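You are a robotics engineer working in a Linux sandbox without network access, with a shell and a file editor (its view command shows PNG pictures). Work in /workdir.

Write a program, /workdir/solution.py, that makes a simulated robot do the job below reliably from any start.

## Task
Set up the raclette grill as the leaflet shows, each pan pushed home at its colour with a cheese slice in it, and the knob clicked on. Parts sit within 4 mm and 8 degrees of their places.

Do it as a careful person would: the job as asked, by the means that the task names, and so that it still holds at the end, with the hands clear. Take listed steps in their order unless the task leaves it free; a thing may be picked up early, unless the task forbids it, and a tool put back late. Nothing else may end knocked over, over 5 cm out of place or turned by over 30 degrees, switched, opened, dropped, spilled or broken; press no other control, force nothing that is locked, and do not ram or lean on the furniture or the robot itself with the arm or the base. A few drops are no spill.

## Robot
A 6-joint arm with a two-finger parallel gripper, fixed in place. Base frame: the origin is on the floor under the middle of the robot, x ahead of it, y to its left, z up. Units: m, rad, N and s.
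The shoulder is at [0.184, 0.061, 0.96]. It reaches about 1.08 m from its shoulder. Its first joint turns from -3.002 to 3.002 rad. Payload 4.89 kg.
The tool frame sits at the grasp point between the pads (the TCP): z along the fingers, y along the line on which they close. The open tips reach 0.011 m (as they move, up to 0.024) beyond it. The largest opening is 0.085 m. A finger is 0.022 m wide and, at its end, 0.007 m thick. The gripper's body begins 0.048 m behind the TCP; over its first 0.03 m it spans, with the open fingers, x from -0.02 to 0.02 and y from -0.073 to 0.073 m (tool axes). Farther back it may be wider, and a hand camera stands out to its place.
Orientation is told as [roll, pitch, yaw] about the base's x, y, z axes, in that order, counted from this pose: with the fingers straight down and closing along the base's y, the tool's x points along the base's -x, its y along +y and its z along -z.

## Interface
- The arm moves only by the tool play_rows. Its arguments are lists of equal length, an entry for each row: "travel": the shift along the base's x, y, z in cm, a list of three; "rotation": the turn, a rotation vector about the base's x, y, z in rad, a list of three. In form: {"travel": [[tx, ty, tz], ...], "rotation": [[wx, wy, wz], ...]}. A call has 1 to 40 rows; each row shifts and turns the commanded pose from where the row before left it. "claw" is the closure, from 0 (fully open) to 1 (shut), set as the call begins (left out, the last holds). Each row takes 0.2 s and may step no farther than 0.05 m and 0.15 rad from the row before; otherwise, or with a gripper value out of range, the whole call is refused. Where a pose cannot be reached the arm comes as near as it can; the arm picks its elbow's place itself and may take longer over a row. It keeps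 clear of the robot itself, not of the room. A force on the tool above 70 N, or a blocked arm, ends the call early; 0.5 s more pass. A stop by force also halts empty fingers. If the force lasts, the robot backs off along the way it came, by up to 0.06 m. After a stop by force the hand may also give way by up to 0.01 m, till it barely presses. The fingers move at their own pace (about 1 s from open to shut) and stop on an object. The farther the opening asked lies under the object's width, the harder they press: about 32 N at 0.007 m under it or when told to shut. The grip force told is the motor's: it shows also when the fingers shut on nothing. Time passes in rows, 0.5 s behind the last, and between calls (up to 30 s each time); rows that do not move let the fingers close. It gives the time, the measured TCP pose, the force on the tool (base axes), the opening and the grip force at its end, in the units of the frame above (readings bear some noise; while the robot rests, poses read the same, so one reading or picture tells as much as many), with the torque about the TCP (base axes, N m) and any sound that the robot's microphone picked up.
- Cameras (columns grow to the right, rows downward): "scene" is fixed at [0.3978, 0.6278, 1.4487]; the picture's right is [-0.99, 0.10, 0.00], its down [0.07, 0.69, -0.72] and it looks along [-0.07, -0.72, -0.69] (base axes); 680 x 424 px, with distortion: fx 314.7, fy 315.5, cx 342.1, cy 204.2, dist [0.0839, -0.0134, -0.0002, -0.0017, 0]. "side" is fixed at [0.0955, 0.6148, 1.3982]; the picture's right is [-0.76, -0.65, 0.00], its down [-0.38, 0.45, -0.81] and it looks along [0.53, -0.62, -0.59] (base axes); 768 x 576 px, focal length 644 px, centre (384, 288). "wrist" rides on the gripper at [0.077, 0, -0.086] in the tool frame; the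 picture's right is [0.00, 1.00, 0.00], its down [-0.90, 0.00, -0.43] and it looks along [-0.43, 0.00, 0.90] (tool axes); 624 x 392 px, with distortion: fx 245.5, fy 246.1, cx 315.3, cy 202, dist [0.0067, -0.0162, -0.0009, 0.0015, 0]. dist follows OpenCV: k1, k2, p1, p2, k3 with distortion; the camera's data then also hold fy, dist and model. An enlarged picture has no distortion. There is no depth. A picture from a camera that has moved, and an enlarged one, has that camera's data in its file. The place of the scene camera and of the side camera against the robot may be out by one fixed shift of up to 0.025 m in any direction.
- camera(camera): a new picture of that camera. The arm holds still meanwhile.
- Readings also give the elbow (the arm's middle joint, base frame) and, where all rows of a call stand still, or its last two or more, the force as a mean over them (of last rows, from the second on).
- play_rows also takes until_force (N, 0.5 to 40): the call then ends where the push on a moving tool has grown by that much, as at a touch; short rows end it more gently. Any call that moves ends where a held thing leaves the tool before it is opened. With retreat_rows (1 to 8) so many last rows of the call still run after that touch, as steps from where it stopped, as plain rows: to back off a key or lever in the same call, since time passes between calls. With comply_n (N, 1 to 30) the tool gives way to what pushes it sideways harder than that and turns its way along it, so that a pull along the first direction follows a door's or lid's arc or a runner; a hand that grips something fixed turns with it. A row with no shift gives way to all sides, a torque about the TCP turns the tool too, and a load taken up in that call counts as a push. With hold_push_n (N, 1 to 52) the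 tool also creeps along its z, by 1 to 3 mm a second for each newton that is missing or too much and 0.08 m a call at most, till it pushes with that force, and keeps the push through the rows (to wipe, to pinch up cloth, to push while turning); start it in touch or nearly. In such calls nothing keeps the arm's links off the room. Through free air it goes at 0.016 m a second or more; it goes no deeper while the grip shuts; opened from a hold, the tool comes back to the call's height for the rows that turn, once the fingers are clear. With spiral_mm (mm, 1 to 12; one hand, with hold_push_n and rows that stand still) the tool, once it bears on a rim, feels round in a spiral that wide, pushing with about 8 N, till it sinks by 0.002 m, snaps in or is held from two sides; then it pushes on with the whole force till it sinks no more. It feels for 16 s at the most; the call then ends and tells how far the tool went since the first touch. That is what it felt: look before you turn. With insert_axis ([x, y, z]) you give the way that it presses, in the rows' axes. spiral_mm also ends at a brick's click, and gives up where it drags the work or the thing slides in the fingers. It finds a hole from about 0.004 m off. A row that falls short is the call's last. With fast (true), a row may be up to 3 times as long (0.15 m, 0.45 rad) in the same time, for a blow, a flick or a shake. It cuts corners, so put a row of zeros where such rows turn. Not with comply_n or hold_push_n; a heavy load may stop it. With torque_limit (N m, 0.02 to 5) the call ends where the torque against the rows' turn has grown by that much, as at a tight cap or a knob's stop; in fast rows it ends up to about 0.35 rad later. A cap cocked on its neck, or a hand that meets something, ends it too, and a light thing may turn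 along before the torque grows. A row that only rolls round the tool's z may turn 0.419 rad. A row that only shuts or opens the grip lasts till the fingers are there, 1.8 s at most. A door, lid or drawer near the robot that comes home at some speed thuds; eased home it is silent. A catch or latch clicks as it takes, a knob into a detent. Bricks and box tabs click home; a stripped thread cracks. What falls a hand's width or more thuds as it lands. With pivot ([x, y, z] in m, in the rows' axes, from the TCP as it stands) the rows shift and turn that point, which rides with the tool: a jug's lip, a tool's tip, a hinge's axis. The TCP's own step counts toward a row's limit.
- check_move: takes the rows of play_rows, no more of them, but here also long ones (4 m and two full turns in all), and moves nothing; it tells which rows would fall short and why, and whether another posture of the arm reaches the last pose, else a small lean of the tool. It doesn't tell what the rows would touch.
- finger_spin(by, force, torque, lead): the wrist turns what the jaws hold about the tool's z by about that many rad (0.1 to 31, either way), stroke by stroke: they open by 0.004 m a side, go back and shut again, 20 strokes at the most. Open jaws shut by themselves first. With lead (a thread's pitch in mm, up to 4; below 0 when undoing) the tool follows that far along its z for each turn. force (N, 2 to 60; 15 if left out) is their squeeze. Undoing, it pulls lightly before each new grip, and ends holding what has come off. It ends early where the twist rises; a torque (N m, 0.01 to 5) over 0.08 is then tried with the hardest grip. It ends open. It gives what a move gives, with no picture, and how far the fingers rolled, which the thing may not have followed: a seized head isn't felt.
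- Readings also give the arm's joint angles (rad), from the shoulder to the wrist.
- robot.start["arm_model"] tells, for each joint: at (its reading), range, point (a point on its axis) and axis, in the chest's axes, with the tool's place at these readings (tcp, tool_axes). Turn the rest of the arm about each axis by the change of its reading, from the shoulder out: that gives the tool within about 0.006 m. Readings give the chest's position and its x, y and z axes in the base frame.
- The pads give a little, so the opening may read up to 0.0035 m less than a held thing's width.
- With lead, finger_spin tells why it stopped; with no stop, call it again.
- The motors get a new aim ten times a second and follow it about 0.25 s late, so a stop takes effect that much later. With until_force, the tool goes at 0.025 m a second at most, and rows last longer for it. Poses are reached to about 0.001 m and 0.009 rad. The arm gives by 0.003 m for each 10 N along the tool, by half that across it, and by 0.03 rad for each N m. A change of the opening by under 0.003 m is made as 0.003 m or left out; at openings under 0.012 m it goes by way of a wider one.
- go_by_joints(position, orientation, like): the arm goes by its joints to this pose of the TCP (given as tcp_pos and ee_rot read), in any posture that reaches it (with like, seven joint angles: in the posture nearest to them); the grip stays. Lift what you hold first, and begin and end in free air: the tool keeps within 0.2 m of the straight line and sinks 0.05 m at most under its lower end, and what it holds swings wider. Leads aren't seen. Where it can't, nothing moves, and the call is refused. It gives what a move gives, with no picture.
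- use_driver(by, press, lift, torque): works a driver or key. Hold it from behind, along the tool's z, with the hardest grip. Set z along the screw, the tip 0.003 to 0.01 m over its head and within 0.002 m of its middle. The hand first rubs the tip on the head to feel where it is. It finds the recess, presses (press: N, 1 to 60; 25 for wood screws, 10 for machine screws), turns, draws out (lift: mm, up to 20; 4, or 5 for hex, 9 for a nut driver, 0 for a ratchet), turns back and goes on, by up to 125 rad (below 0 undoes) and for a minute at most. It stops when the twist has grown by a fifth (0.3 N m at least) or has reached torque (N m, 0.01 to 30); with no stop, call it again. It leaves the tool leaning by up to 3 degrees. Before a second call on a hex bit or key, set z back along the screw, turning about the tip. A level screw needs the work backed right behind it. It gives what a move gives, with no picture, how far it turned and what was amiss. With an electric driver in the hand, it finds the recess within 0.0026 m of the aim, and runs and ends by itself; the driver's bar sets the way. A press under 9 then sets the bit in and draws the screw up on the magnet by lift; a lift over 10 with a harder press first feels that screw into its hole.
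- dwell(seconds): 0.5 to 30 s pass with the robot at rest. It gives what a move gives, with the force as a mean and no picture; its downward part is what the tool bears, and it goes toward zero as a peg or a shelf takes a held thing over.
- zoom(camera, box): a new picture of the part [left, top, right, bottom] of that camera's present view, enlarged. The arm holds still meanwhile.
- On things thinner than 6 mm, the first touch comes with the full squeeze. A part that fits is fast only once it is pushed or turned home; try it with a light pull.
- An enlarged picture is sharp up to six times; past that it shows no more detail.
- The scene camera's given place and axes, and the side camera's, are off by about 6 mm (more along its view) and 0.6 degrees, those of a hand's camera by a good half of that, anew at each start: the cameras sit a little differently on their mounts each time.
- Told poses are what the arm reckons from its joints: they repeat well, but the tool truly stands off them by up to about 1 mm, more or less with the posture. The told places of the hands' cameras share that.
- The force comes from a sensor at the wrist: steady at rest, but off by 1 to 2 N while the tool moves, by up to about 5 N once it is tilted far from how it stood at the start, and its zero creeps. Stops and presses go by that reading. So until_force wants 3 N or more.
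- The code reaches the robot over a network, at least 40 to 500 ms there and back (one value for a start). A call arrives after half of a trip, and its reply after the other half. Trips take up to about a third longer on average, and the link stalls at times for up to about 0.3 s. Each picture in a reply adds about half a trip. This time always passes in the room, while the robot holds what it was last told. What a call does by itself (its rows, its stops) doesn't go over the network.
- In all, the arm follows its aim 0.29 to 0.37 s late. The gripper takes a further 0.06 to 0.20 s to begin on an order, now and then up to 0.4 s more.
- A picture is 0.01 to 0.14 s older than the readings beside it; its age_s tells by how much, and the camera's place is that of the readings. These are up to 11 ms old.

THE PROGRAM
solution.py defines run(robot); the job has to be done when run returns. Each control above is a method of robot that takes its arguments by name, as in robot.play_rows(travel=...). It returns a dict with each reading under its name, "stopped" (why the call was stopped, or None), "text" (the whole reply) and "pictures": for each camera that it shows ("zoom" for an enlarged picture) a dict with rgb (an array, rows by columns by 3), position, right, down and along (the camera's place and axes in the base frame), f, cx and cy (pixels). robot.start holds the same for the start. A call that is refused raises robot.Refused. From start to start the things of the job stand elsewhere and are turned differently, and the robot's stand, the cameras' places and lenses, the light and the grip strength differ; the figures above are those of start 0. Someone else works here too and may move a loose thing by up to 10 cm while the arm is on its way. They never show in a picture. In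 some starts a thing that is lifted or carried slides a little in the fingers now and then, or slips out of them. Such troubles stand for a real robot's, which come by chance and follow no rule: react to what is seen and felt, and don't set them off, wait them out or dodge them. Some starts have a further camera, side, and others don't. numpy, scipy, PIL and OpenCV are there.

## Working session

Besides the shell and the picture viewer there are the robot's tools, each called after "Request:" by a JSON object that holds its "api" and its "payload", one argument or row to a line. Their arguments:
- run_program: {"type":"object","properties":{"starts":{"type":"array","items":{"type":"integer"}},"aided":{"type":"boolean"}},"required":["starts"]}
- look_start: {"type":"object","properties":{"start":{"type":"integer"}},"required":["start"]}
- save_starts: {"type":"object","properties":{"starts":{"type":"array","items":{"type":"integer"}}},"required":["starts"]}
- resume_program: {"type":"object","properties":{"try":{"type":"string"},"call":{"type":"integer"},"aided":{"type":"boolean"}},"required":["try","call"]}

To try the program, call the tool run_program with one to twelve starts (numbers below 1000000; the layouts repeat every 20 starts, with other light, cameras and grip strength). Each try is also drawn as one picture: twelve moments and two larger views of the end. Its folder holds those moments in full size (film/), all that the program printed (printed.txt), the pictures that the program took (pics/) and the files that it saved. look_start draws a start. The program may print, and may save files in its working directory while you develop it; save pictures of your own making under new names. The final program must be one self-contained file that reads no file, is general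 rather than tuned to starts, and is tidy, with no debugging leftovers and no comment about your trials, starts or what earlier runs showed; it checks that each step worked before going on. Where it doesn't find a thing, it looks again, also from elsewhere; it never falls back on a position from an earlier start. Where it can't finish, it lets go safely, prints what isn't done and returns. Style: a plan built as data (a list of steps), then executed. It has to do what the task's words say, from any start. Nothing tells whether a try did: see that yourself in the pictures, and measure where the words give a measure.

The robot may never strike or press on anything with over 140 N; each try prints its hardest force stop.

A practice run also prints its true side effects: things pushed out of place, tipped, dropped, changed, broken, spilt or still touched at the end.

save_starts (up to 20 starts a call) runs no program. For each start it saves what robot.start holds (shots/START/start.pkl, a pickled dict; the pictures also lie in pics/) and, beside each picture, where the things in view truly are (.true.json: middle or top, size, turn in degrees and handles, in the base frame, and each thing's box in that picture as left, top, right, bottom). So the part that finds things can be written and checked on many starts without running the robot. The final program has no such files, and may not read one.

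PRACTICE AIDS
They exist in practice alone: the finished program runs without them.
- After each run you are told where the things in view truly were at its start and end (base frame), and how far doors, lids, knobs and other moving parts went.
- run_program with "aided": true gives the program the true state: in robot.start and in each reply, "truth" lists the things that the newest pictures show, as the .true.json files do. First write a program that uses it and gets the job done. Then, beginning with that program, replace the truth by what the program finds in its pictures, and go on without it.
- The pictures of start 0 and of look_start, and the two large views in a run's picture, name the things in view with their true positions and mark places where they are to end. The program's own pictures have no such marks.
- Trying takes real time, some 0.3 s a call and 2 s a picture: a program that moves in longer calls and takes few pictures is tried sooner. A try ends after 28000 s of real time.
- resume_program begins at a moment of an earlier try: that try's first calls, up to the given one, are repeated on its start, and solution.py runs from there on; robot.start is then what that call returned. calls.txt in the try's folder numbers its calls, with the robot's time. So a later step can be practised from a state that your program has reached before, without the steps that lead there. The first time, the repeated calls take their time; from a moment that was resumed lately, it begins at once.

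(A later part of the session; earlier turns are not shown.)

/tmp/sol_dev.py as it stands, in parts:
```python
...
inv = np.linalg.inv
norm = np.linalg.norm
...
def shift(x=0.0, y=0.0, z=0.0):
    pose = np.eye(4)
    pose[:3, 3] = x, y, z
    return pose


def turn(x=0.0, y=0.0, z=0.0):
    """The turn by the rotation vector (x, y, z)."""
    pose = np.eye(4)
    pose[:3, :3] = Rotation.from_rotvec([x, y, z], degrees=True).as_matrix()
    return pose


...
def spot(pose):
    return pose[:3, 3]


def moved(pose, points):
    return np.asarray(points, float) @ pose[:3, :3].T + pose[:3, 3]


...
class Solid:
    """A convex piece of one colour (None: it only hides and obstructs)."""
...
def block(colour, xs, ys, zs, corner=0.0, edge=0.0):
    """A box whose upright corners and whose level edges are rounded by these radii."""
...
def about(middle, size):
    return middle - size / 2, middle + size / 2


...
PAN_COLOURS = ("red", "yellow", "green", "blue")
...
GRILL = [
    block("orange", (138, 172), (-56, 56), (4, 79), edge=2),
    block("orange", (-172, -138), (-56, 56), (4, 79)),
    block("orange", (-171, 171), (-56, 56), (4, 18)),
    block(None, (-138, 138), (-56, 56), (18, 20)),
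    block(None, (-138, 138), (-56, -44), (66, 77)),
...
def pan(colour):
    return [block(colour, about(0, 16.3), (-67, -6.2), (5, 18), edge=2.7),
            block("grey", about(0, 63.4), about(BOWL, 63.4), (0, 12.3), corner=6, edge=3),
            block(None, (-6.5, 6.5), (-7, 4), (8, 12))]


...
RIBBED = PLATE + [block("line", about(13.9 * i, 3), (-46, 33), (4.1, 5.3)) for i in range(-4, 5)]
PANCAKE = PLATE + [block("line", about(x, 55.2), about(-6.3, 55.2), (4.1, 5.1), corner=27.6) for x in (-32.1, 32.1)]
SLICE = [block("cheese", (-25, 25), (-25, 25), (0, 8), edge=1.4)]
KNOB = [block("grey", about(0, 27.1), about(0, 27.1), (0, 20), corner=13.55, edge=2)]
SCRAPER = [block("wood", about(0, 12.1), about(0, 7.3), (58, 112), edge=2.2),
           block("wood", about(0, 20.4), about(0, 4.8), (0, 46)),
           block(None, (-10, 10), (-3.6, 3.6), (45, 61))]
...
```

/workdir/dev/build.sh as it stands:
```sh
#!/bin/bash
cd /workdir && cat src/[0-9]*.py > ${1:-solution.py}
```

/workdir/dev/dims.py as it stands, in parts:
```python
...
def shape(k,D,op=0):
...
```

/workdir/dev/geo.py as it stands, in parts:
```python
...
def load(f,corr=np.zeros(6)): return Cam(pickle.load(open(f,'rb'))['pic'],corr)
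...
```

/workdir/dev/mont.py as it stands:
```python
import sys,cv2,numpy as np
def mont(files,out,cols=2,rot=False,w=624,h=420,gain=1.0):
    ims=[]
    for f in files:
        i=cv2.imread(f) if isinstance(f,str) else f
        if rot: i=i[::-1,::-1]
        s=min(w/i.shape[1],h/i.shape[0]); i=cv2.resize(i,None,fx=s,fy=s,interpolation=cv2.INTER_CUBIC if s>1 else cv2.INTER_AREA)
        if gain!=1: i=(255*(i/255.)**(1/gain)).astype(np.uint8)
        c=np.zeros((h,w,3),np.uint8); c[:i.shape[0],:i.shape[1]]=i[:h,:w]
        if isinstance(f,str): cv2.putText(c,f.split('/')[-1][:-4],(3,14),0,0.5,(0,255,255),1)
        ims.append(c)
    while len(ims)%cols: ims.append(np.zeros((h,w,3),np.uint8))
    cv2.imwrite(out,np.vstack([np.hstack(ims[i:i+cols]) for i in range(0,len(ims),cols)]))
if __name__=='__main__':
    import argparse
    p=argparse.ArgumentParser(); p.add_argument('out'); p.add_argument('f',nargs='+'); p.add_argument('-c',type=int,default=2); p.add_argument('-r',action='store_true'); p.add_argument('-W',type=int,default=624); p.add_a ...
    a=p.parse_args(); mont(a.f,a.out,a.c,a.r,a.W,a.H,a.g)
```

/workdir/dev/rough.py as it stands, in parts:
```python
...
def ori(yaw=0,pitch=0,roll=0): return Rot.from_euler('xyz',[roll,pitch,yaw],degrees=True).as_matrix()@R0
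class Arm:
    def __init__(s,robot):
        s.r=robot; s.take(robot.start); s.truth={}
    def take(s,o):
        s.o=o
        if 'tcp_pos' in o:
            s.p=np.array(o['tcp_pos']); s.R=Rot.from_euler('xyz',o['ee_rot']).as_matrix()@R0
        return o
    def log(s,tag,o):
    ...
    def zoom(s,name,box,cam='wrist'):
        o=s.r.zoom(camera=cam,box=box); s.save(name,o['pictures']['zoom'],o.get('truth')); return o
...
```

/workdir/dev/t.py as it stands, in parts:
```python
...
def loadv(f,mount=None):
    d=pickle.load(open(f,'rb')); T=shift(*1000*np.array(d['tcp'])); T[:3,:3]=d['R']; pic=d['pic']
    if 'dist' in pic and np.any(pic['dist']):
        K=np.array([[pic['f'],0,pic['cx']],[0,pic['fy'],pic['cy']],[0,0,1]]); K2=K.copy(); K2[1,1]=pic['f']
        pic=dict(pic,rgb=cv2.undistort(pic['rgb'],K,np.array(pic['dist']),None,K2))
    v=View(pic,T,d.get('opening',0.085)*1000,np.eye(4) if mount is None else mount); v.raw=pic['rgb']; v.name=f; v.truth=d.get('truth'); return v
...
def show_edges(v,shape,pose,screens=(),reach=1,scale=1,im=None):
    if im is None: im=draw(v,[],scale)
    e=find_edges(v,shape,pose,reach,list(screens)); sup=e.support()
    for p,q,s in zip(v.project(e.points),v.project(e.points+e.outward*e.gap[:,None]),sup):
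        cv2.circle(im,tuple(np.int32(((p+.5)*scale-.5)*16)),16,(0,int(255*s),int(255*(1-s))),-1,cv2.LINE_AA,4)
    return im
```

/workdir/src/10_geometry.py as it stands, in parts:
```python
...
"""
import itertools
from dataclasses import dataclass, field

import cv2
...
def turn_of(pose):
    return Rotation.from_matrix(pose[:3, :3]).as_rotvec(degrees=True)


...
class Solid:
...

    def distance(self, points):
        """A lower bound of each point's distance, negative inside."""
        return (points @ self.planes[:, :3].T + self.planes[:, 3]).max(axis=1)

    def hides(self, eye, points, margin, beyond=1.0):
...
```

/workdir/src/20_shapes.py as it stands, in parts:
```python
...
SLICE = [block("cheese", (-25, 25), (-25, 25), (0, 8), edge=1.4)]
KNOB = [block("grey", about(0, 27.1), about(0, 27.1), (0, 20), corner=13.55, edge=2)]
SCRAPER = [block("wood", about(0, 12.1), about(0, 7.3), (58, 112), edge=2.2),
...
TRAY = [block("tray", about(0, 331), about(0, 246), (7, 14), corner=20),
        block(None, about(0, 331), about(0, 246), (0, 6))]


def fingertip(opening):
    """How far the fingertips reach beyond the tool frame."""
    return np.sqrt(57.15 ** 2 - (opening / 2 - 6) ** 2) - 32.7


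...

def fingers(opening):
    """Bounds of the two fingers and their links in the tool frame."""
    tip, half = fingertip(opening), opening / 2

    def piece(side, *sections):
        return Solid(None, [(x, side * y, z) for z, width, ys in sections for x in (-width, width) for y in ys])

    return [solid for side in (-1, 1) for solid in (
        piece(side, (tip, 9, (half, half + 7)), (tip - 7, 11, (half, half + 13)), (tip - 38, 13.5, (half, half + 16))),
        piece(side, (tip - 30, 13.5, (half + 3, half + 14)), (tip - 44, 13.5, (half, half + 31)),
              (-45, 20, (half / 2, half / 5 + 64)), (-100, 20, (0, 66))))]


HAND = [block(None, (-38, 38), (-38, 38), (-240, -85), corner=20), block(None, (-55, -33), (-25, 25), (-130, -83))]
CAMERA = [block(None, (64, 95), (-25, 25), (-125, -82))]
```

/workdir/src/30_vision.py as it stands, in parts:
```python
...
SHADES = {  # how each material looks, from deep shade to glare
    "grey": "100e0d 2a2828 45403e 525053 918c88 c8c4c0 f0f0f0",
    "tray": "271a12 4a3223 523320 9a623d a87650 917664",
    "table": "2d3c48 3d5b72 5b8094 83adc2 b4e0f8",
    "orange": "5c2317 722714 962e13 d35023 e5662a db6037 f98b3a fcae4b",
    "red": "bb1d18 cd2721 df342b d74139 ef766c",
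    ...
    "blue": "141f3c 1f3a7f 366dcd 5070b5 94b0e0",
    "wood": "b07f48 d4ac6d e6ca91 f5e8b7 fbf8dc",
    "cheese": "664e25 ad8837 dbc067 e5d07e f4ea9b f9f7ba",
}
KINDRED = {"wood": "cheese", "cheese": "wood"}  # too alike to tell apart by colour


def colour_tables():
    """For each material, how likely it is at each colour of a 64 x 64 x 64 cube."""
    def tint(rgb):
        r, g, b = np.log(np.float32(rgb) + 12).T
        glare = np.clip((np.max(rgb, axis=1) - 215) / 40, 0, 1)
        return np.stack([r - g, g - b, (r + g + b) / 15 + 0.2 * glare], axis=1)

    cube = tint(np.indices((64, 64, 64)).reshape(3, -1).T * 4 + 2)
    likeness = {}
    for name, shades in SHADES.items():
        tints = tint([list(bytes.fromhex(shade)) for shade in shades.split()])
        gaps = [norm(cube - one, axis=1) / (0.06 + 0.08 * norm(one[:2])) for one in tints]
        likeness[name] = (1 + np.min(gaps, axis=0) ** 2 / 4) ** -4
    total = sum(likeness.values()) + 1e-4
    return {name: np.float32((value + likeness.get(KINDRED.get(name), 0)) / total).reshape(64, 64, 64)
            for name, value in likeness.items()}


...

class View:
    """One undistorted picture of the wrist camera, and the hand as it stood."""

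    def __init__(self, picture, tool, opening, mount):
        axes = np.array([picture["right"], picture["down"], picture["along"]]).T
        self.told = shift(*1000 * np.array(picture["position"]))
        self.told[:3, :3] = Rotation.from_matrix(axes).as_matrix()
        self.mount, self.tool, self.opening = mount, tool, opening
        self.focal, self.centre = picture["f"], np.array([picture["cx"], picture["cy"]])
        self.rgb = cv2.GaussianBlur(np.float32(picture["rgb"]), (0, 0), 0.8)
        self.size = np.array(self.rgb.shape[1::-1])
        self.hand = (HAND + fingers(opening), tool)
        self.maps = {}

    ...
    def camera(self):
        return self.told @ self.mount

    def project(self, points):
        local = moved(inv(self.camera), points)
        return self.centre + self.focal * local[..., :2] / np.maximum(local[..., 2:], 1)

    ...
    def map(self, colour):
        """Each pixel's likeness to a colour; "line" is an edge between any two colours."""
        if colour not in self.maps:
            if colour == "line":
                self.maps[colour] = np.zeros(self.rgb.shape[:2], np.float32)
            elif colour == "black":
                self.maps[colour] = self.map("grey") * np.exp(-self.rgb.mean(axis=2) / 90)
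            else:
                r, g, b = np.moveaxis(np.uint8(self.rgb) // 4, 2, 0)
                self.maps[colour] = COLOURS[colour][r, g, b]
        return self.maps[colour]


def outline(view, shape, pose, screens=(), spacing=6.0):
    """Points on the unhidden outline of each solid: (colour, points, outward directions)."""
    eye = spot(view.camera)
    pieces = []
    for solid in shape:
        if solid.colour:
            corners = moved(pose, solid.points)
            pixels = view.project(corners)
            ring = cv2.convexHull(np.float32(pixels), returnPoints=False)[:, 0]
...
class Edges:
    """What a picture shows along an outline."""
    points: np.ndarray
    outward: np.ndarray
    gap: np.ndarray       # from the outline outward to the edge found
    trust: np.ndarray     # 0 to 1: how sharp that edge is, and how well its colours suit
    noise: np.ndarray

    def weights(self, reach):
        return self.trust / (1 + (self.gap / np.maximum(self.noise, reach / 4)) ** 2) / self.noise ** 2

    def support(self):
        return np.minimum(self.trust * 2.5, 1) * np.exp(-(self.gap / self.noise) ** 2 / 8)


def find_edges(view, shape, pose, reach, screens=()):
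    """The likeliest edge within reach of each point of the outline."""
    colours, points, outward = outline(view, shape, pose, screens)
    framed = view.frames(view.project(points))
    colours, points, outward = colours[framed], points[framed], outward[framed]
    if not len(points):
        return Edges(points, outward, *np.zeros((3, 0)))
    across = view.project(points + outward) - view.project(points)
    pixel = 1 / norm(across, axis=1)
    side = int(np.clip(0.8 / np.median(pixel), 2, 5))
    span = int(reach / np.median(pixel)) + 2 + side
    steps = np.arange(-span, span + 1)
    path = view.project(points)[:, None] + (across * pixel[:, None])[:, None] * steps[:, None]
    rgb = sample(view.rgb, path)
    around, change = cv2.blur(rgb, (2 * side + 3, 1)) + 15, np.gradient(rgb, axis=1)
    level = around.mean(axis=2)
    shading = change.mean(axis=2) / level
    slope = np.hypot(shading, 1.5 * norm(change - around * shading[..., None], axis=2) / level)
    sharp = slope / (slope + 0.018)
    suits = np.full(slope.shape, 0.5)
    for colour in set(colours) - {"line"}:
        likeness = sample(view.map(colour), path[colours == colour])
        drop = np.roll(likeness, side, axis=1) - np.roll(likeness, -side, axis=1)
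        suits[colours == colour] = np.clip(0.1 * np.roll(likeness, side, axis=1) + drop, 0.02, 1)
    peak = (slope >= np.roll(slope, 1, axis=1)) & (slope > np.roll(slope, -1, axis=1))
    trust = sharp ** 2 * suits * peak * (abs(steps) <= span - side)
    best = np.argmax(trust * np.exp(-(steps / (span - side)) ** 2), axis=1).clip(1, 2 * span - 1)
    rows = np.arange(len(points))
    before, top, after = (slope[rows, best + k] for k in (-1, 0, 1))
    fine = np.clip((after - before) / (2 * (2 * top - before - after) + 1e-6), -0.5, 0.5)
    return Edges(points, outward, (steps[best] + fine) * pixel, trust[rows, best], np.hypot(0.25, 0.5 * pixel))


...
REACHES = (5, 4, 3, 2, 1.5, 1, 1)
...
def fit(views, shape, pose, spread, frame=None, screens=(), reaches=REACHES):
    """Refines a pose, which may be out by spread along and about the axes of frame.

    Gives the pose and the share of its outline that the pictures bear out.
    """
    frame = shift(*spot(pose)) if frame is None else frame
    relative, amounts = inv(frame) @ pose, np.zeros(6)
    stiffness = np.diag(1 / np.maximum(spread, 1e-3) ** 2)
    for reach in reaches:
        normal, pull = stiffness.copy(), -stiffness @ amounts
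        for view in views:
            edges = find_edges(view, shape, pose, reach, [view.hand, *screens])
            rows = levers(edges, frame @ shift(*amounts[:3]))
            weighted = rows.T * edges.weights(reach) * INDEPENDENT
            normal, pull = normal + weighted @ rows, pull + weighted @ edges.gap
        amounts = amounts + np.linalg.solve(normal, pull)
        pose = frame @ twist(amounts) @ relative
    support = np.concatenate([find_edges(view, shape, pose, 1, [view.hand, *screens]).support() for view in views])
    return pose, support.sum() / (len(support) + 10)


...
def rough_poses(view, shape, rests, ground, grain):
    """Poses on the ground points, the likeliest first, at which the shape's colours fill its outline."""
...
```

View /workdir/v/a.png

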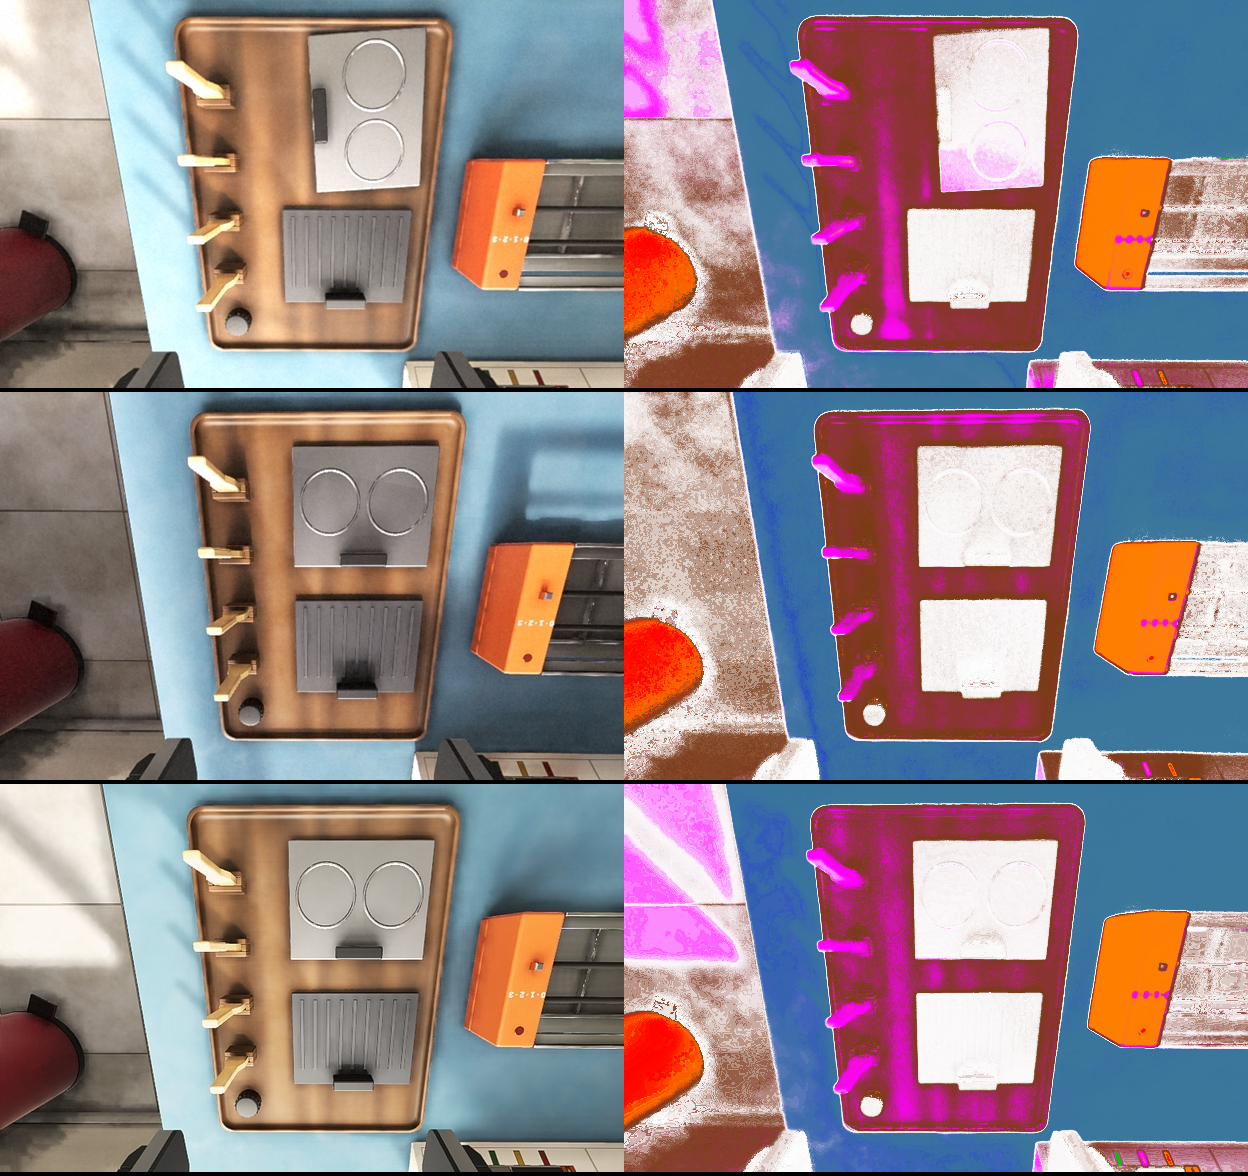

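```bash
cd /workdir; python - <<'EOF'
s=open('src/30_vision.py').read()
s=s.replace("9a623d a87650 917664","9a623d a87650 917664 be8c5a cc9c70")
s=s.replace('''    noise: np.ndarray

''','''    fill: np.ndarray      # 0 to 1: how far the solid's colour reaches up to the outline and no farther
    noise: np.ndarray

''')
s=s.replace('''        return np.minimum(self.trust * 2.5, 1) * np.exp(-(self.gap / self.noise) ** 2 / 8)''','''        return (np.minimum(self.trust * 2.5, 1) * np.exp(-(self.gap / self.noise) ** 2 / 8) + self.fill) / 2''')
s=s.replace("*np.zeros((3, 0))","*np.zeros((4, 0))")
s=s.replace('''    suits = np.full(slope.shape, 0.5)
''','''    suits, fill = np.full(slope.shape, 0.5), np.full(len(points), np.nan)
''')
s=s.replace('''drop, 0.02, 1)
''','''drop, 0.02, 1)
        inner, outer = likeness[:, span - side - 1], likeness[:, span + side + 2]
        fill[colours == colour] = inner * (1 - 0.8 * outer)
''')
s=s.replace('''    return Edges(points, outward, (steps[best] + fine) * pixel, trust[rows, best], np.hypot(0.25, 0.5 * pixel))''',
'''    gap, trust, noise = (steps[best] + fine) * pixel, trust[rows, best], np.hypot(0.25, 0.5 * pixel)
    fill=np.where(np.isnan(fill),np.minimum(trust * 2.5, 1) * np.exp(-(gap / noise) ** 2 / 8),fill)
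    return Edges(points, outward, gap, trust, fill, noise)''')
s=s.replace("return pose, support.sum() / (len(support) + 10)","return pose, support.sum() / (len(support) + 5)")
open('src/30_vision.py','w').write(s)
EOF
cat > dev/x.py <<'EOF'
from t import *
import time
st=pickle.load(open('dev/dims_state.dat','rb'))
def grid(c,r,g,z):
    a=np.arange(-r,r,g); return np.array([(c[0]+x,c[1]+y,z) for x in a for y in a])
Z=lambda st,n=360,R=np.eye(4):[turn(z=a)@R for a in np.arange(0,n,st)]
UP=shift(0,4,25)@turn(x=90)
K=dict(red=(pan('red'),Z(10),3,746),yellow=(pan('yellow'),Z(10),3,746),green=(pan('green'),Z(10),3,746),blue=(pan('blue'),Z(10),3,746),
 slice=(SLICE,Z(15,180,UP),3,746),ribbed=(RIBBED,Z(10),6,746),pancake=(PANCAKE,Z(10),6,746),knob=(KNOB,Z(360),3,746),scraper=(SCRAPER,Z(45,180),3,746))
res={}
for d in sorted(glob.glob(f'runs/00[78]_start*')):
    M,parts=st[d]
    for f,ks in (('tl',['red','yellow','green','blue','slice','knob','scraper']),('tr',['ribbed','pancake','knob','scraper','slice']),('slice',['slice']),('knob',['knob']),('scraper',['scraper']),('ribbed',['ribbed','pancake']),('pancake',['ribbed','pancake']),('yellow',['yellow'])):
        v=loadv(f'{d}/{f}.pkl',M)
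        for k in ks:
            sh,rests,g,z=K[k]; c=spot(v.camera); G=grid(c,300,g,z)
            R=rough_poses(v,sh,rests,G,g); kept=[]
            for p in R:
                if all(norm(moved(p,sh[0].points)-moved(q,sh[0].points),axis=1).max()>(25 if k not in('slice','scraper') else 0) and (k not in('slice','scraper') or norm(spot(p)-spot(q))>20) for q in kept): kept.append(p)
                if len(kept)>=7: break
            for p in kept:
                q,s=fit([v],sh,p,[10,10,.5,.1,.1,10],screens=[(GRILL,parts[0][1])],reaches=(2*g,1.5*g)+REACHES)
                e=min([(norm(moved(q,sh[1 if k in('ribbed','pancake') or k in PAN_COLOURS else 0].middle)-moved(P,sh[1 if k in('ribbed','pancake') or k in PAN_COLOURS else 0].middle))) for kk,P in parts if kk==k])
                res.setdefault((f,k),([],[]))[int(e>3)].append(round(s,2))
for k,(a,b) in res.items(): print(k,'true',len(a),np.percentile(a or [0],[0,10,50,100]),'false',np.array(sorted(b)[::-1][:10]))
EOF
python dev/x.py
```

```text
('tl', 'red') true 8 [0.77 0.82 0.9  0.91] false [0.6  0.43 0.35 0.33 0.31 0.22 0.2  0.19 0.19 0.19]
('tl', 'yellow') true 11 [0.55 0.55 0.76 0.9 ] false [0.59 0.55 0.54 0.54 0.52 0.51 0.5  0.49 0.48 0.45]
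('tl', 'green') true 8 [0.73 0.77 0.85 0.89] false [0.52 0.51 0.51 0.49 0.42 0.41 0.38 0.36 0.34 0.32]
('tl', 'blue') true 8 [0.76 0.78 0.8  0.87] false [0.47 0.43 0.38 0.37 0.36 0.3  0.29 0.24 0.24 0.23]
('tl', 'slice') true 32 [0.47 0.57 0.68 0.79] false [0.43 0.4  0.38 0.37 0.35 0.34 0.34 0.33 0.33 0.33]
('tl', 'knob') true 0 [0. 0. 0. 0.] false [0.38 0.38 0.37 0.36 0.36 0.36 0.36 0.35 0.35 0.35]
('tl', 'scraper') true 0 [0. 0. 0. 0.] false [0.63 0.57 0.54 0.51 0.48 0.38 0.35 0.34 0.33 0.33]
('tr', 'ribbed') true 8 [0.56 0.56 0.6  0.68] false [0.62 0.59 0.57 0.55 0.54 0.53 0.52 0.51 0.36 0.35]
('tr', 'pancake') true 8 [0.78 0.79 0.8  0.85] false [0.6  0.58 0.58 0.58 0.57 0.57 0.57 0.56 0.55 0.55]
('tr', 'knob') true 8 [0.38 0.39 0.44 0.54] false [0.37 0.36 0.35 0.35 0.35 0.35 0.35 0.35 0.35 0.35]
('tr', 'scraper') true 28 [0.31 0.36 0.45 0.6 ] false [0.38 0.35 0.33 0.28 0.24 0.2  0.19 0.19 0.18 0.17]
('tr', 'slice') true 0 [0. 0. 0. 0.] false [0.54 0.49 0.45 0.44 0.43 0.42 0.42 0.4  0.4  0.39]
('slice', 'slice') true 17 [0.49 0.52 0.59 0.87] false [0.57 0.55 0.54 0.51 0.51 0.49 0.49 0.48 0.44 0.41]
('knob', 'knob') true 8 [0.42 0.45 0.54 0.67] false [0.58 0.56 0.5  0.5  0.49 0.45 0.32 0.26]
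('scraper', 'scraper') true 24 [0.28 0.45 0.5  0.62] false [0.28 0.23 0.22 0.17]
('ribbed', 'ribbed') true 8 [0.66 0.67 0.69 0.7 ] false [0.62 0.62 0.61 0.61 0.61 0.6  0.6  0.6  0.59 0.54]
('ribbed', 'pancake') true 5 [0.55 0.59 0.76 0.77] false [0.66 0.63 0.62 0.62 0.62 0.61 0.61 0.61 0.6  0.6 ]
('pancake', 'ribbed') true 0 [0. 0. 0. 0.] false [0.38 0.37 0.36 0.35 0.35 0.34 0.34 0.34 0.33 0.33]
('pancake', 'pancake') true 10 [0.71 0.71 0.79 0.83] false [0.52 0.51 0.5  0.5  0.49 0.48 0.48 0.47 0.42 0.39]
('yellow', 'yellow') true 8 [0.75 0.75 0.88 0.91] false [0.44 0.35 0.33 0.31 0.16 0.15 0.13 0.12 0.12 0.11]
```

```bash
cd /workdir; cat > dev/x3.py <<'EOF'
from t import *
st=pickle.load(open('dev/dims_state.dat','rb'))
ims=[]
for d in ('runs/007_start3','runs/008_start5','runs/008_start10'):
    M,parts=st[d]
    for f,k,sh in (('knob','knob',KNOB),('tr','knob',KNOB),('tr','scraper',SCRAPER),('scraper','scraper',SCRAPER)):
        v=loadv(f'{d}/{f}.pkl',M); P=[p for kk,p in parts if kk==k]; P=P[0] if k=='knob' else sorted(P,key=lambda p:p[0,3])[1]
        q,s=fit([v],sh,P,[10,10,.5,.1,.1,10]); e=find_edges(v,sh,q,1,[v.hand])
        print(d,f,k,round(s,2),len(e.gap),'trust',e.trust.mean().round(2),'fill',e.fill.mean().round(2),'gap',np.abs(e.gap).mean().round(2))
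        sc=6 if f=='tr' else 2
        im=show_edges(v,sh,q,scale=sc); c=np.int32(v.project(moved(q,[0,0,10 if k=='knob' else 70]))*sc); h=200
        im=cv2.copyMakeBorder(im,h,h,h,h,0); ims.append(im[c[1]:c[1]+2*h,c[0]:c[0]+2*h])
mont(ims,'v/a.png',4,w=400,h=400)
EOF
python dev/x3.py
```

```text
runs/007_start3 knob knob 0.43 65 trust 0.45 fill 0.45 gap 0.49
runs/007_start3 tr knob 0.38 14 trust 0.37 fill 0.55 gap 0.57
runs/007_start3 tr scraper 0.51 17 trust 0.47 fill 0.65 gap 0.5
runs/007_start3 scraper scraper 0.66 65 trust 0.54 fill 0.66 gap 0.24
runs/008_start5 knob knob 0.5 64 trust 0.51 fill 0.54 gap 0.42
runs/008_start5 tr knob 0.44 13 trust 0.46 fill 0.61 gap 0.63
runs/008_start5 tr scraper 0.57 16 trust 0.58 fill 0.69 gap 0.45
runs/008_start5 scraper scraper 0.64 62 trust 0.54 fill 0.62 gap 0.29
runs/008_start10 knob knob 0.47 63 trust 0.52 fill 0.52 gap 0.54
runs/008_start10 tr knob 0.4 13 trust 0.49 fill 0.6 gap 0.85
runs/008_start10 tr scraper 0.58 16 trust 0.49 fill 0.75 gap 0.29
runs/008_start10 scraper scraper 0.64 62 trust 0.51 fill 0.66 gap 0.29
```

View /workdir/v/a.png

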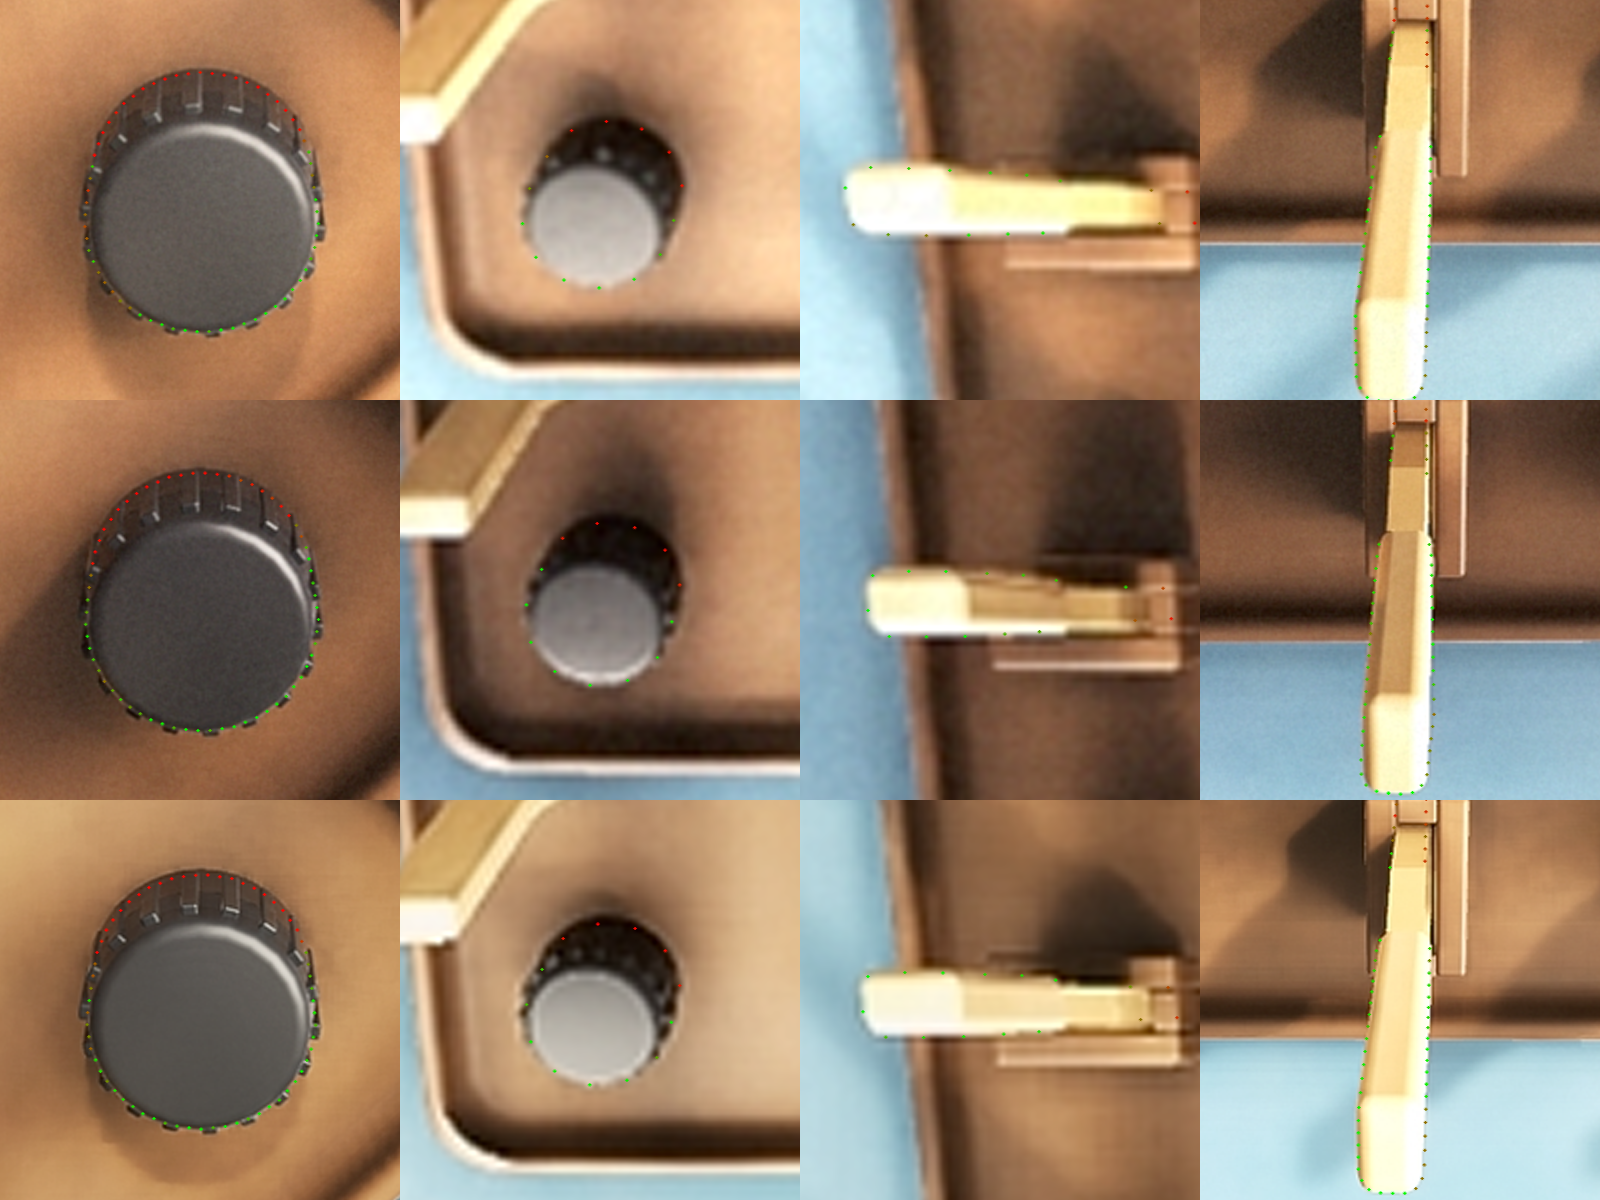

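```bash
cd /workdir; python - <<'EOF'
s=open('src/30_vision.py').read()
s=s.replace('''    "wood": "b07f48 d4ac6d e6ca91 f5e8b7 fbf8dc",
    "cheese": "664e25 ad8837 dbc067 e5d07e f4ea9b f9f7ba",
}
KINDRED = {"wood": "cheese", "cheese": "wood"}  # too alike to tell apart by colour
''','''    "cream": "664e25 ad8837 b8904c d4ac6d dbc067 e5d07e e6ca91 f4ea9b f5e8b7 f9f7ba fbf8dc",
}
''')
s=s.replace('''    return {name: np.float32((value + likeness.get(KINDRED.get(name), 0)) / total).reshape(64, 64, 64)
            for name, value in likeness.items()}''','''    likeness["cream"] += likeness["yellow"]
    return {name: np.float32(value / total).reshape(64, 64, 64) for name, value in likeness.items()}''')
s=s.replace('''        return self.maps[colour]

''','''        return self.maps[colour]

    def blank(self, shape, pose):
        """Takes a known thing's colours out of the picture, lest it be found again as another."""
        for solid in shape:
            corners = moved(pose, solid.points)
            if solid.colour in SHADES and moved(inv(self.camera), corners)[:, 2].min() > 10:
                ring = cv2.convexHull(np.int32(self.project(corners)))
                cv2.fillConvexPoly(self.map("cream" if solid.colour == "yellow" else solid.colour), ring, 0)

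''',1)
open('src/30_vision.py','w').write(s)
s=open('src/20_shapes.py').read()
s=s.replace('"cheese"','"cream"').replace('"wood"','"cream"')
s=s.replace('''KNOB = [block("grey", about(0, 27.1), about(0, 27.1), (0, 20), corner=13.55, edge=2)]''','''KNOB = [Solid("grey", [(radius * np.cos(a), radius * np.sin(a), z) for a in np.radians(range(0, 360, 15))
                       for radius, z in ((13.2, 0), (13.7, 4), (13.7, 17.5), (12.2, 20))])]''')
open('src/20_shapes.py','w').write(s)
EOF
cat > dev/x.py <<'EOF'
from t import *
import time
st=pickle.load(open('dev/dims_state.dat','rb'))
def grid(c,r,g,z):
    a=np.arange(-r,r,g); return np.array([(c[0]+x,c[1]+y,z) for x in a for y in a])
Z=lambda st,n=360,R=np.eye(4):[turn(z=a)@R for a in np.arange(0,n,st)]
UP=shift(0,4,25)@turn(x=90)
K=dict(red=(pan('red'),Z(10),3,746),yellow=(pan('yellow'),Z(10),3,746),green=(pan('green'),Z(10),3,746),blue=(pan('blue'),Z(10),3,746),
 pancake=(PANCAKE,Z(10),6,746),ribbed=(RIBBED,Z(10),6,746),slice=(SLICE,Z(15,180,UP),3,746),scraper=(SCRAPER,Z(45,180),3,746),knob=(KNOB,Z(360),3,746))
res={}
for d in sorted(glob.glob(f'runs/00[78]_start*')):
    M,parts=st[d]; V=[loadv(f'{d}/{f}.pkl',M) for f in ('tl','tr')]; P={k:p for k,p in parts}
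    C=[(spot(P['red'])+spot(P['blue']))/2+[0,40,0],np.mean([spot(p) for k,p in parts if k=='scraper'],0)+[18,88,0]]
    for k,(sh,rests,g,z) in K.items():
        out=[]; j=1 if k in('ribbed','pancake') or k in PAN_COLOURS else 0
        for v,c in zip(V,C):
            G=grid(c,160,g,z); G=G[abs(G[:,1]-c[1])<118]
            R=rough_poses(v,sh,rests,G,g); kept=[]
            for p in R:
                if all(norm(moved(p,sh[0].points)-moved(q,sh[0].points),axis=1).max()>(25 if k not in('slice','scraper') else 0) and (k not in('slice','scraper') or norm(spot(p)-spot(q))>20) for q in kept): kept.append(p)
                if len(kept)>=7: break
            for p in kept:
                q,s=fit([v],sh,p,[10,10,.5,.1,.1,10 if k!='scraper' else 30],screens=[(GRILL,parts[0][1])],reaches=(2*g,1.5*g)+REACHES)
                e=min([(norm(moved(q,sh[j].middle)-moved(P,sh[j].middle))) for kk,P in parts if kk==k])
                res.setdefault(k,([],[]))[int(e>5)].append(round(s,2)); out.append((s,e,q))
        out.sort(key=lambda o:-o[0]); n=4 if k in('slice','scraper') else 1
        if max(o[1] for o in out[:n])>5: print('BAD',d,k,[(round(o[0],2),round(o[1])) for o in out[:6]])
        for s,e,q in out[:n]:
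            for v in V: v.blank(sh,q)
for k,(a,b) in res.items(): print(k,'true',len(a),np.percentile(a or [0],[0,10,50,100]),'false',np.array(sorted(b)[::-1][:10]))
EOF
time python dev/x.py
```

```text
BAD runs/007_start12 scraper [(np.float64(0.57), 1), (np.float64(0.48), 1), (np.float64(0.32), 3), (np.float64(0.31), 6)]
BAD runs/007_start7 scraper [(np.float64(0.37), 1), (np.float64(0.37), 2), (np.float64(0.28), 1), (np.float64(0.28), 10), (np.float64(0.16), 51), (np.float64(0.15), 45)]
red true 8 [0.78 0.81 0.9  0.91] false [0.43 0.34 0.32 0.22 0.2  0.19 0.19 0.19 0.19 0.19]
yellow true 11 [0.55 0.55 0.76 0.9 ] false [0.59 0.55 0.54 0.54 0.52 0.5  0.49 0.49 0.44 0.4 ]
green true 8 [0.74 0.77 0.85 0.89] false [0.52 0.51 0.51 0.49 0.4  0.38 0.36 0.36 0.23 0.21]
blue true 8 [0.76 0.78 0.8  0.87] false [0.44 0.42 0.4  0.39 0.38 0.38 0.34 0.29 0.28 0.23]
pancake true 8 [0.78 0.79 0.79 0.85] false [0.6  0.58 0.58 0.58 0.57 0.57 0.57 0.56 0.55 0.55]
ribbed true 8 [0.56 0.56 0.6  0.68] false [0.62 0.59 0.57 0.55 0.54 0.54 0.52 0.51 0.41 0.41]
slice true 32 [0.65 0.67 0.71 0.8 ] false [0.49 0.49 0.44 0.41 0.4  0.4  0.4  0.39 0.38 0.37]
scraper true 30 [0.28 0.3  0.44 0.59] false [0.31 0.28 0.27 0.2  0.2  0.19 0.19 0.19 0.18 0.17]
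knob true 8 [0.4  0.41 0.43 0.58] false [0.23 0.18 0.18 0.17 0.12 0.1 ]
real	0m45.845s
user	0m45.560s
sys	0m0.293s
```

```bash
cd /workdir; python - <<'EOF'
s=open('src/10_geometry.py').read()
s=s.replace('''import itertools
from dataclasses import dataclass, field
''','''import copy
import itertools
from dataclasses import dataclass
from functools import lru_cache
''')
s=s.replace('''    def distance(self, points):
        """A lower bound of each point's distance, negative inside."""
        return (points @ self.planes[:, :3].T + self.planes[:, 3]).max(axis=1)
''','''    def at(self, pose):
        solid = copy.copy(self)
        solid.points, solid.middle = moved(pose, self.points), moved(pose, self.middle)
        solid.planes = self.planes @ inv(pose)
        return solid

    def distance(self, points):
        """A lower bound of each point's distance, negative inside."""
        return (points @ self.planes[:, :3].T + self.planes[:, 3]).max(axis=1)

    def gap(self, other):
        """A lower bound of the gap to another solid, negative where they overlap."""
        return max((b.points @ a.planes[:, :3].T + a.planes[:, 3]).min(axis=0).max()
                   for a, b in ((self, other), (other, self)))
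''')
s=s.rstrip('\n')+'''


def clear(body, poses, obstacles, margin):
    """Whether the body keeps the margin from all obstacles at each of the poses."""
    middles, radii = np.array([o.middle for o in obstacles]), np.array([o.radius for o in obstacles])
    for pose, solid in itertools.product(poses, body):
        solid = solid.at(pose)
        near = np.flatnonzero(norm(middles - solid.middle, axis=1) < radii + solid.radius + margin)
        if any(solid.gap(obstacles[i]) < margin for i in near):
            return False
    return True


'''
open('src/10_geometry.py','w').write(s)
s=open('src/20_shapes.py').read()
s=s.replace('''

def fingertip(''','''

TRAY_RIMS = [block(None, about(side * 161, 9), about(0, 246), (0, 14)) for side in (-1, 1)] + [
    block(None, about(0, 331), about(side * 118.5, 9), (0, 14)) for side in (-1, 1)]
SLICE_HOLDER = [block(None, (-21, 21), (-25, -13), about(4, 22))]
SCRAPER_HOLDER = [block(None, (-14, 14), (-9, 9), (0, 24))]
ROOM = [block(None, (-800, 800), (-260, 600), (-40, 0)),  # the table, and where the leaflet leans
        Solid(None, [(x, y, z) for x in (-215, 215) for y, z in ((115, 0), (235, 320), (450, 0), (450, 320))])]


def fingertip(''',1).replace("(0, 6))]\n\nTRAY_RIMS","(0, 6))]\nTRAY_RIMS")
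s=s.replace("def fingers(opening):","@lru_cache(maxsize=64)\ndef fingers(opening):")
open('src/20_shapes.py','w').write(s)
EOF
cat > src/40_arm.py <<'EOF'
# ---------------------------------------------------------------- the arm

DOWN = turn(y=180)  # the tool with its fingers straight down


class Trouble(Exception):
    """Something went otherwise than planned, and has to be looked at afresh."""


def wrist_middle(pose):
    """The tool's yaw at which the last joint is in the middle of its range."""
    x, y = spot(pose)[:2] - (60, 0)
    return np.degrees(np.arctan2(y, x) - np.arcsin(min(1, 133 / np.hypot(x, y))))


def bearing(pose):
    """A tool pose as position, yaw within the last joint's range, and lean about x and y."""
    z, w = Rotation.from_matrix((pose @ DOWN)[:3, :3]).as_quat()[2:]
    middle = wrist_middle(pose)
    yaw = middle + (np.degrees(2 * np.arctan2(z, w)) - middle + 180) % 360 - 180
    return np.r_[spot(pose), yaw, turn_of(turn(z=-yaw) @ pose @ DOWN)[:2]]


def stance(x, y, z, yaw, roll=0.0, pitch=0.0):
    return shift(x, y, z) @ turn(z=yaw) @ turn(roll, pitch) @ DOWN


def path(poses, stride, swing):
    """The poses after the first, with more between them so that no step exceeds stride or swing."""
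    steps = []
    for start, end in zip(map(bearing, poses), map(bearing, poses[1:])):
        count = int(max(norm((end - start)[:3]) / stride, norm((end - start)[3:]) / swing)) + 1
        steps += [stance(*between) for between in np.linspace(start, end, count + 1)[1:]]
    return steps


def rows(poses):
    pairs = list(zip(poses, poses[1:]))
    return dict(travel=[((spot(b) - spot(a)) / 10).tolist() for a, b in pairs],
                rotation=[np.radians(turn_of(b @ inv(a))).tolist() for a, b in pairs])


def camera_pose(picture):
    pose = shift(*1000 * np.array(picture["position"]))
    pose[:3, :3] = Rotation.from_matrix(np.array([picture[k] for k in ("right", "down", "along")]).T).as_matrix()
    return pose


class Arm:
    def __init__(self, robot):
        self.robot, self.snaps, self.mount = robot, 0, np.eye(4)
        self.read(robot.start)
        self.lens = (robot.start["pictures"] if "wrist" in robot.start["pictures"]
                     else robot.camera(camera="wrist")["pictures"])["wrist"]
        self.eye = inv(self.pose) @ camera_pose(self.lens)

    def read(self, reply):
        roll, pitch, yaw = np.degrees(reply["ee_rot"])
        self.pose = shift(*1000 * np.array(reply["tcp_pos"])) @ turn(z=yaw) @ turn(y=pitch) @ turn(x=roll) @ DOWN
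        self.opening = 1000 * reply["opening"]
        self.snaps += any("heard" in line and "snap" in line for line in reply["text"].splitlines())
        return reply["stopped"] or ""

    def body(self, opening=None):
        return HAND + CAMERA + fingers(round(self.opening if opening is None else opening))

    def reaches(self, poses):
        steps = [self.pose] + path([self.pose, *poses], 200, 45)
        try:
            return "every row is in reach" in self.robot.check_move(**rows(steps))["text"]
        except self.robot.Refused:
            return False

    def move(self, *poses, stride=40, guard=None):
        """Goes through the poses; tells whether it got there before the force grew by guard."""
        steps = path([self.pose, *poses], stride, np.clip(stride / 4, 1, 7.5))
        steps = [self.pose, *steps] + steps[-1:]
        for first in range(0, len(steps) - 1, 40):
            options = {"until_force": guard} if guard else {}
            stopped = self.read(self.robot.play_rows(**rows(steps[first:first + 41]), **options))
            if stopped and guard and "left the tool" not in stopped:
                return False
            if stopped:
                raise Trouble(stopped)
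        if norm(spot(self.pose) - spot(poses[-1])) > 10:
            raise Trouble("the arm fell short")
        return True

    def grip(self, opening):
        claw = float(np.clip(1 - opening / 85, 0, 1))
        self.read(self.robot.play_rows(travel=[[0, 0, 0]], rotation=[[0, 0, 0]], claw=claw))

    def view(self, points):
        """A picture from where the hand stands, enlarged to the points."""
        local = moved(inv(self.pose @ self.eye @ self.mount), points)
        size = np.array(self.lens["rgb"].shape[1::-1])
        pixels = self.lens["f"] * local[:, :2] / np.maximum(local[:, 2:], 1) + (self.lens["cx"], self.lens["cy"])
        low, high = pixels.min(axis=0).clip(0, size), pixels.max(axis=0).clip(0, size)
        half = size / 2 * np.clip(max((high - low) / size), 1 / 5, 1)
        middle = ((low + high) / 2).clip(half, size - half)
        reply = self.robot.zoom(camera="wrist", box=np.int32(np.r_[middle - half, middle + half]).tolist())
        self.read(reply)
        return View(reply["pictures"]["zoom"], self.pose, self.opening, self.mount)


EOF
python - <<'EOF'
s=open('/workdir/src/40_arm.py').read()
a=s.index('def camera_pose'); b=s.index('class Arm')
cp=s[a:b]; s=s[:a]+s[b:]; open('/workdir/src/40_arm.py','w').write(s)
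v=open('/workdir/src/30_vision.py').read()
v=v.replace('class View:',cp+'class View:')
v=v.replace('''        axes = np.array([picture["right"], picture["down"], picture["along"]]).T
        self.told = shift(*1000 * np.array(picture["position"]))
        self.told[:3, :3] = Rotation.from_matrix(axes).as_matrix()
        self.mount, self.tool, self.opening = mount, tool, opening''','''        self.told, self.mount, self.tool, self.opening = camera_pose(picture), mount, tool, opening''')
v=v.replace("HAND + fingers(opening), tool","HAND + fingers(round(opening)), tool")
open('/workdir/src/30_vision.py','w').write(v)
EOF
grep -h "heard\|stopped" runs/012_start6/printed.txt | cut -c1-330 | head -5; grep -h "force\b" runs/012_start6/printed.txt | grep -v "^go" | cut -c1-300 | head -3; head -c 600 runs/012_start6/calls.txt; cat shots/3/pics/000_scene.true.json | head -c 900
```

```text
grip 0.0475 54.2 [0.7224, 0.4467, 0.8004] [-0.002, -0.525, 0.003] F [1.1, -0.5, 0.3] [0.03, 0.14, 0.06] op 0.0481 1.2 stopped in row 1: the held thing left the tool; the commanded pose is now the measured one ['mean force: [1.03, -0.47, 0.59]', 'stopped in row 1: the held thing left the tool; the commanded pose is now the measur
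in 134.1 [0.5065, 0.0752, 0.7883] [0.0, 0.261, 0.022] F [-0.6, -0.1, -1.1] [0.02, 0.02, -0.03] op 0.0159 34.7 stopped in row 2: the force on the tool changed by as much as was asked; the commanded pose now lies on the row's line, as far along as the tool got ["stopped in row 2: the force on the tool changed by as much as was ask
in 154.6 [0.5102, 0.0058, 0.7896] [-0.003, 0.258, 0.017] F [-0.7, 0.6, -1.7] [-0.08, 0.02, -0.01] op 0.0159 34.6 stopped in row 3: the force on the tool changed by as much as was asked; the commanded pose now lies on the row's line, as far along as the tool got ["stopped in row 3: the force on the tool changed by as much as was 
in 175.0 [0.5114, -0.0621, 0.7901] [0.0, 0.258, 0.019] F [-0.2, 0.0, -1.6] [0.01, 0.08, -0.04] op 0.0159 34.7 stopped in row 3: the force on the tool changed by as much as was asked; the commanded pose now lies on the row's line, as far along as the tool got ["stopped in row 3: the force on the tool changed by as much as was ask
set 195.0 [0.7202, 0.1124, 0.8529] [-0.002, -0.004, -1.551] F [0.0, 0.4, -2.1] [-0.02, -0.07, -0.01] op 0.0118 34.7 stopped in row 9: the force on the tool changed by as much as was asked; the commanded pose now lies on the row's line, as far along as the tool got ["stopped in row 9: the force on the tool changed by as much as w
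grip 0.0475 9.0 [0.5827, 0.4464, 0.8002] [0.005, -0.525, 0.003] F [1.0, 0.1, 1.5] [-0.02, 0.13, 0.04] op 0.0477 0.8  ['mean force: [0.78, -0.09, 1.13]']
grip 0.062 21.1 [0.5805, 0.3394, 0.7865] [-0.005, 0.611, -1.571] F [0.0, -0.3, -0.3] [0.04, 0.04, 0.03] op 0.0625 0.0  ['mean force: [0.06, -0.12, -0.15]']
grip 0.0475 31.3 [0.6523, 0.4466, 0.7999] [0.004, -0.518, 0.002] F [1.6, -0.2, 1.5] [0.0, 0.21, 0.05] op 0.0481 1.4  ['mean force: [1.48, -0.35, 1.04]']
1 1.5 s play_rows
2 1.8 s camera
3 5.3 s play_rows
4 5.6 s camera
5 7.4 s play_rows
6 9.0 s play_rows
7 9.3 s camera
8 10.8 s play_rows
9 11.2 s camera
10 11.6 s check_move
11 15.6 s play_rows
12 15.9 s camera
13 16.4 s camera
14 18.0 s play_rows
15 19.6 s play_rows
16 21.1 s play_rows
17 22.6 s play_rows
18 22.9 s camera
19 23.4 s camera
20 27.7 s play_rows
21 28.0 s camera
22 29.8 s play_rows
23 31.3 s play_rows
24 31.6 s camera
25 33.2 s play_rows
26 33.5 s camera
27 34.0 s check_move
28 38.0 s play_rows
29 38.3 s camera
30 38.8 s camera
31 40.3 s play_rows
32 41.9 s play_rows
33 43.5 s pla{"time_s": 0.0, "things": [{"name": "raclette grill", "centre": [0.503, 0.04, 0.784], "size": [0.344, 0.112, 0.088], "yaw": -90.0, "tilt": 0, "foot_top_z": [0.74, 0.828], "box": [216, 152, 314, 278]}, {"name": "red raclette pan", "centre": [0.38, 0.325, 0.755], "size": [0.063, 0.134, 0.018], "yaw": 0.0, "tilt": 0, "foot_top_z": [0.746, 0.764], "box": [174, 154, 202, 183]}, {"name": "yellow raclette pan", "centre": [0.459, 0.325, 0.755], "size": [0.063, 0.134, 0.018], "yaw": 0.0, "tilt": 0, "foot_top_z": [0.746, 0.764], "box": [202, 147, 228, 165]}, {"name": "green raclette pan", "centre": [0.538, 0.325, 0.755], "size": [0.063, 0.134, 0.018], "yaw": 0.0, "tilt": 0, "foot_top_z": [0.746, 0.764], "box": [228, 141, 253, 158]}, {"name":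 "blue raclette pan", "centre": [0.617, 0.324, 0.755], "size": [0.063, 0.134, 0.018], "yaw": 0.0, "tilt": 0, "foot_top_z": [0.746, 0.764], "box": [252, 135, 27
```

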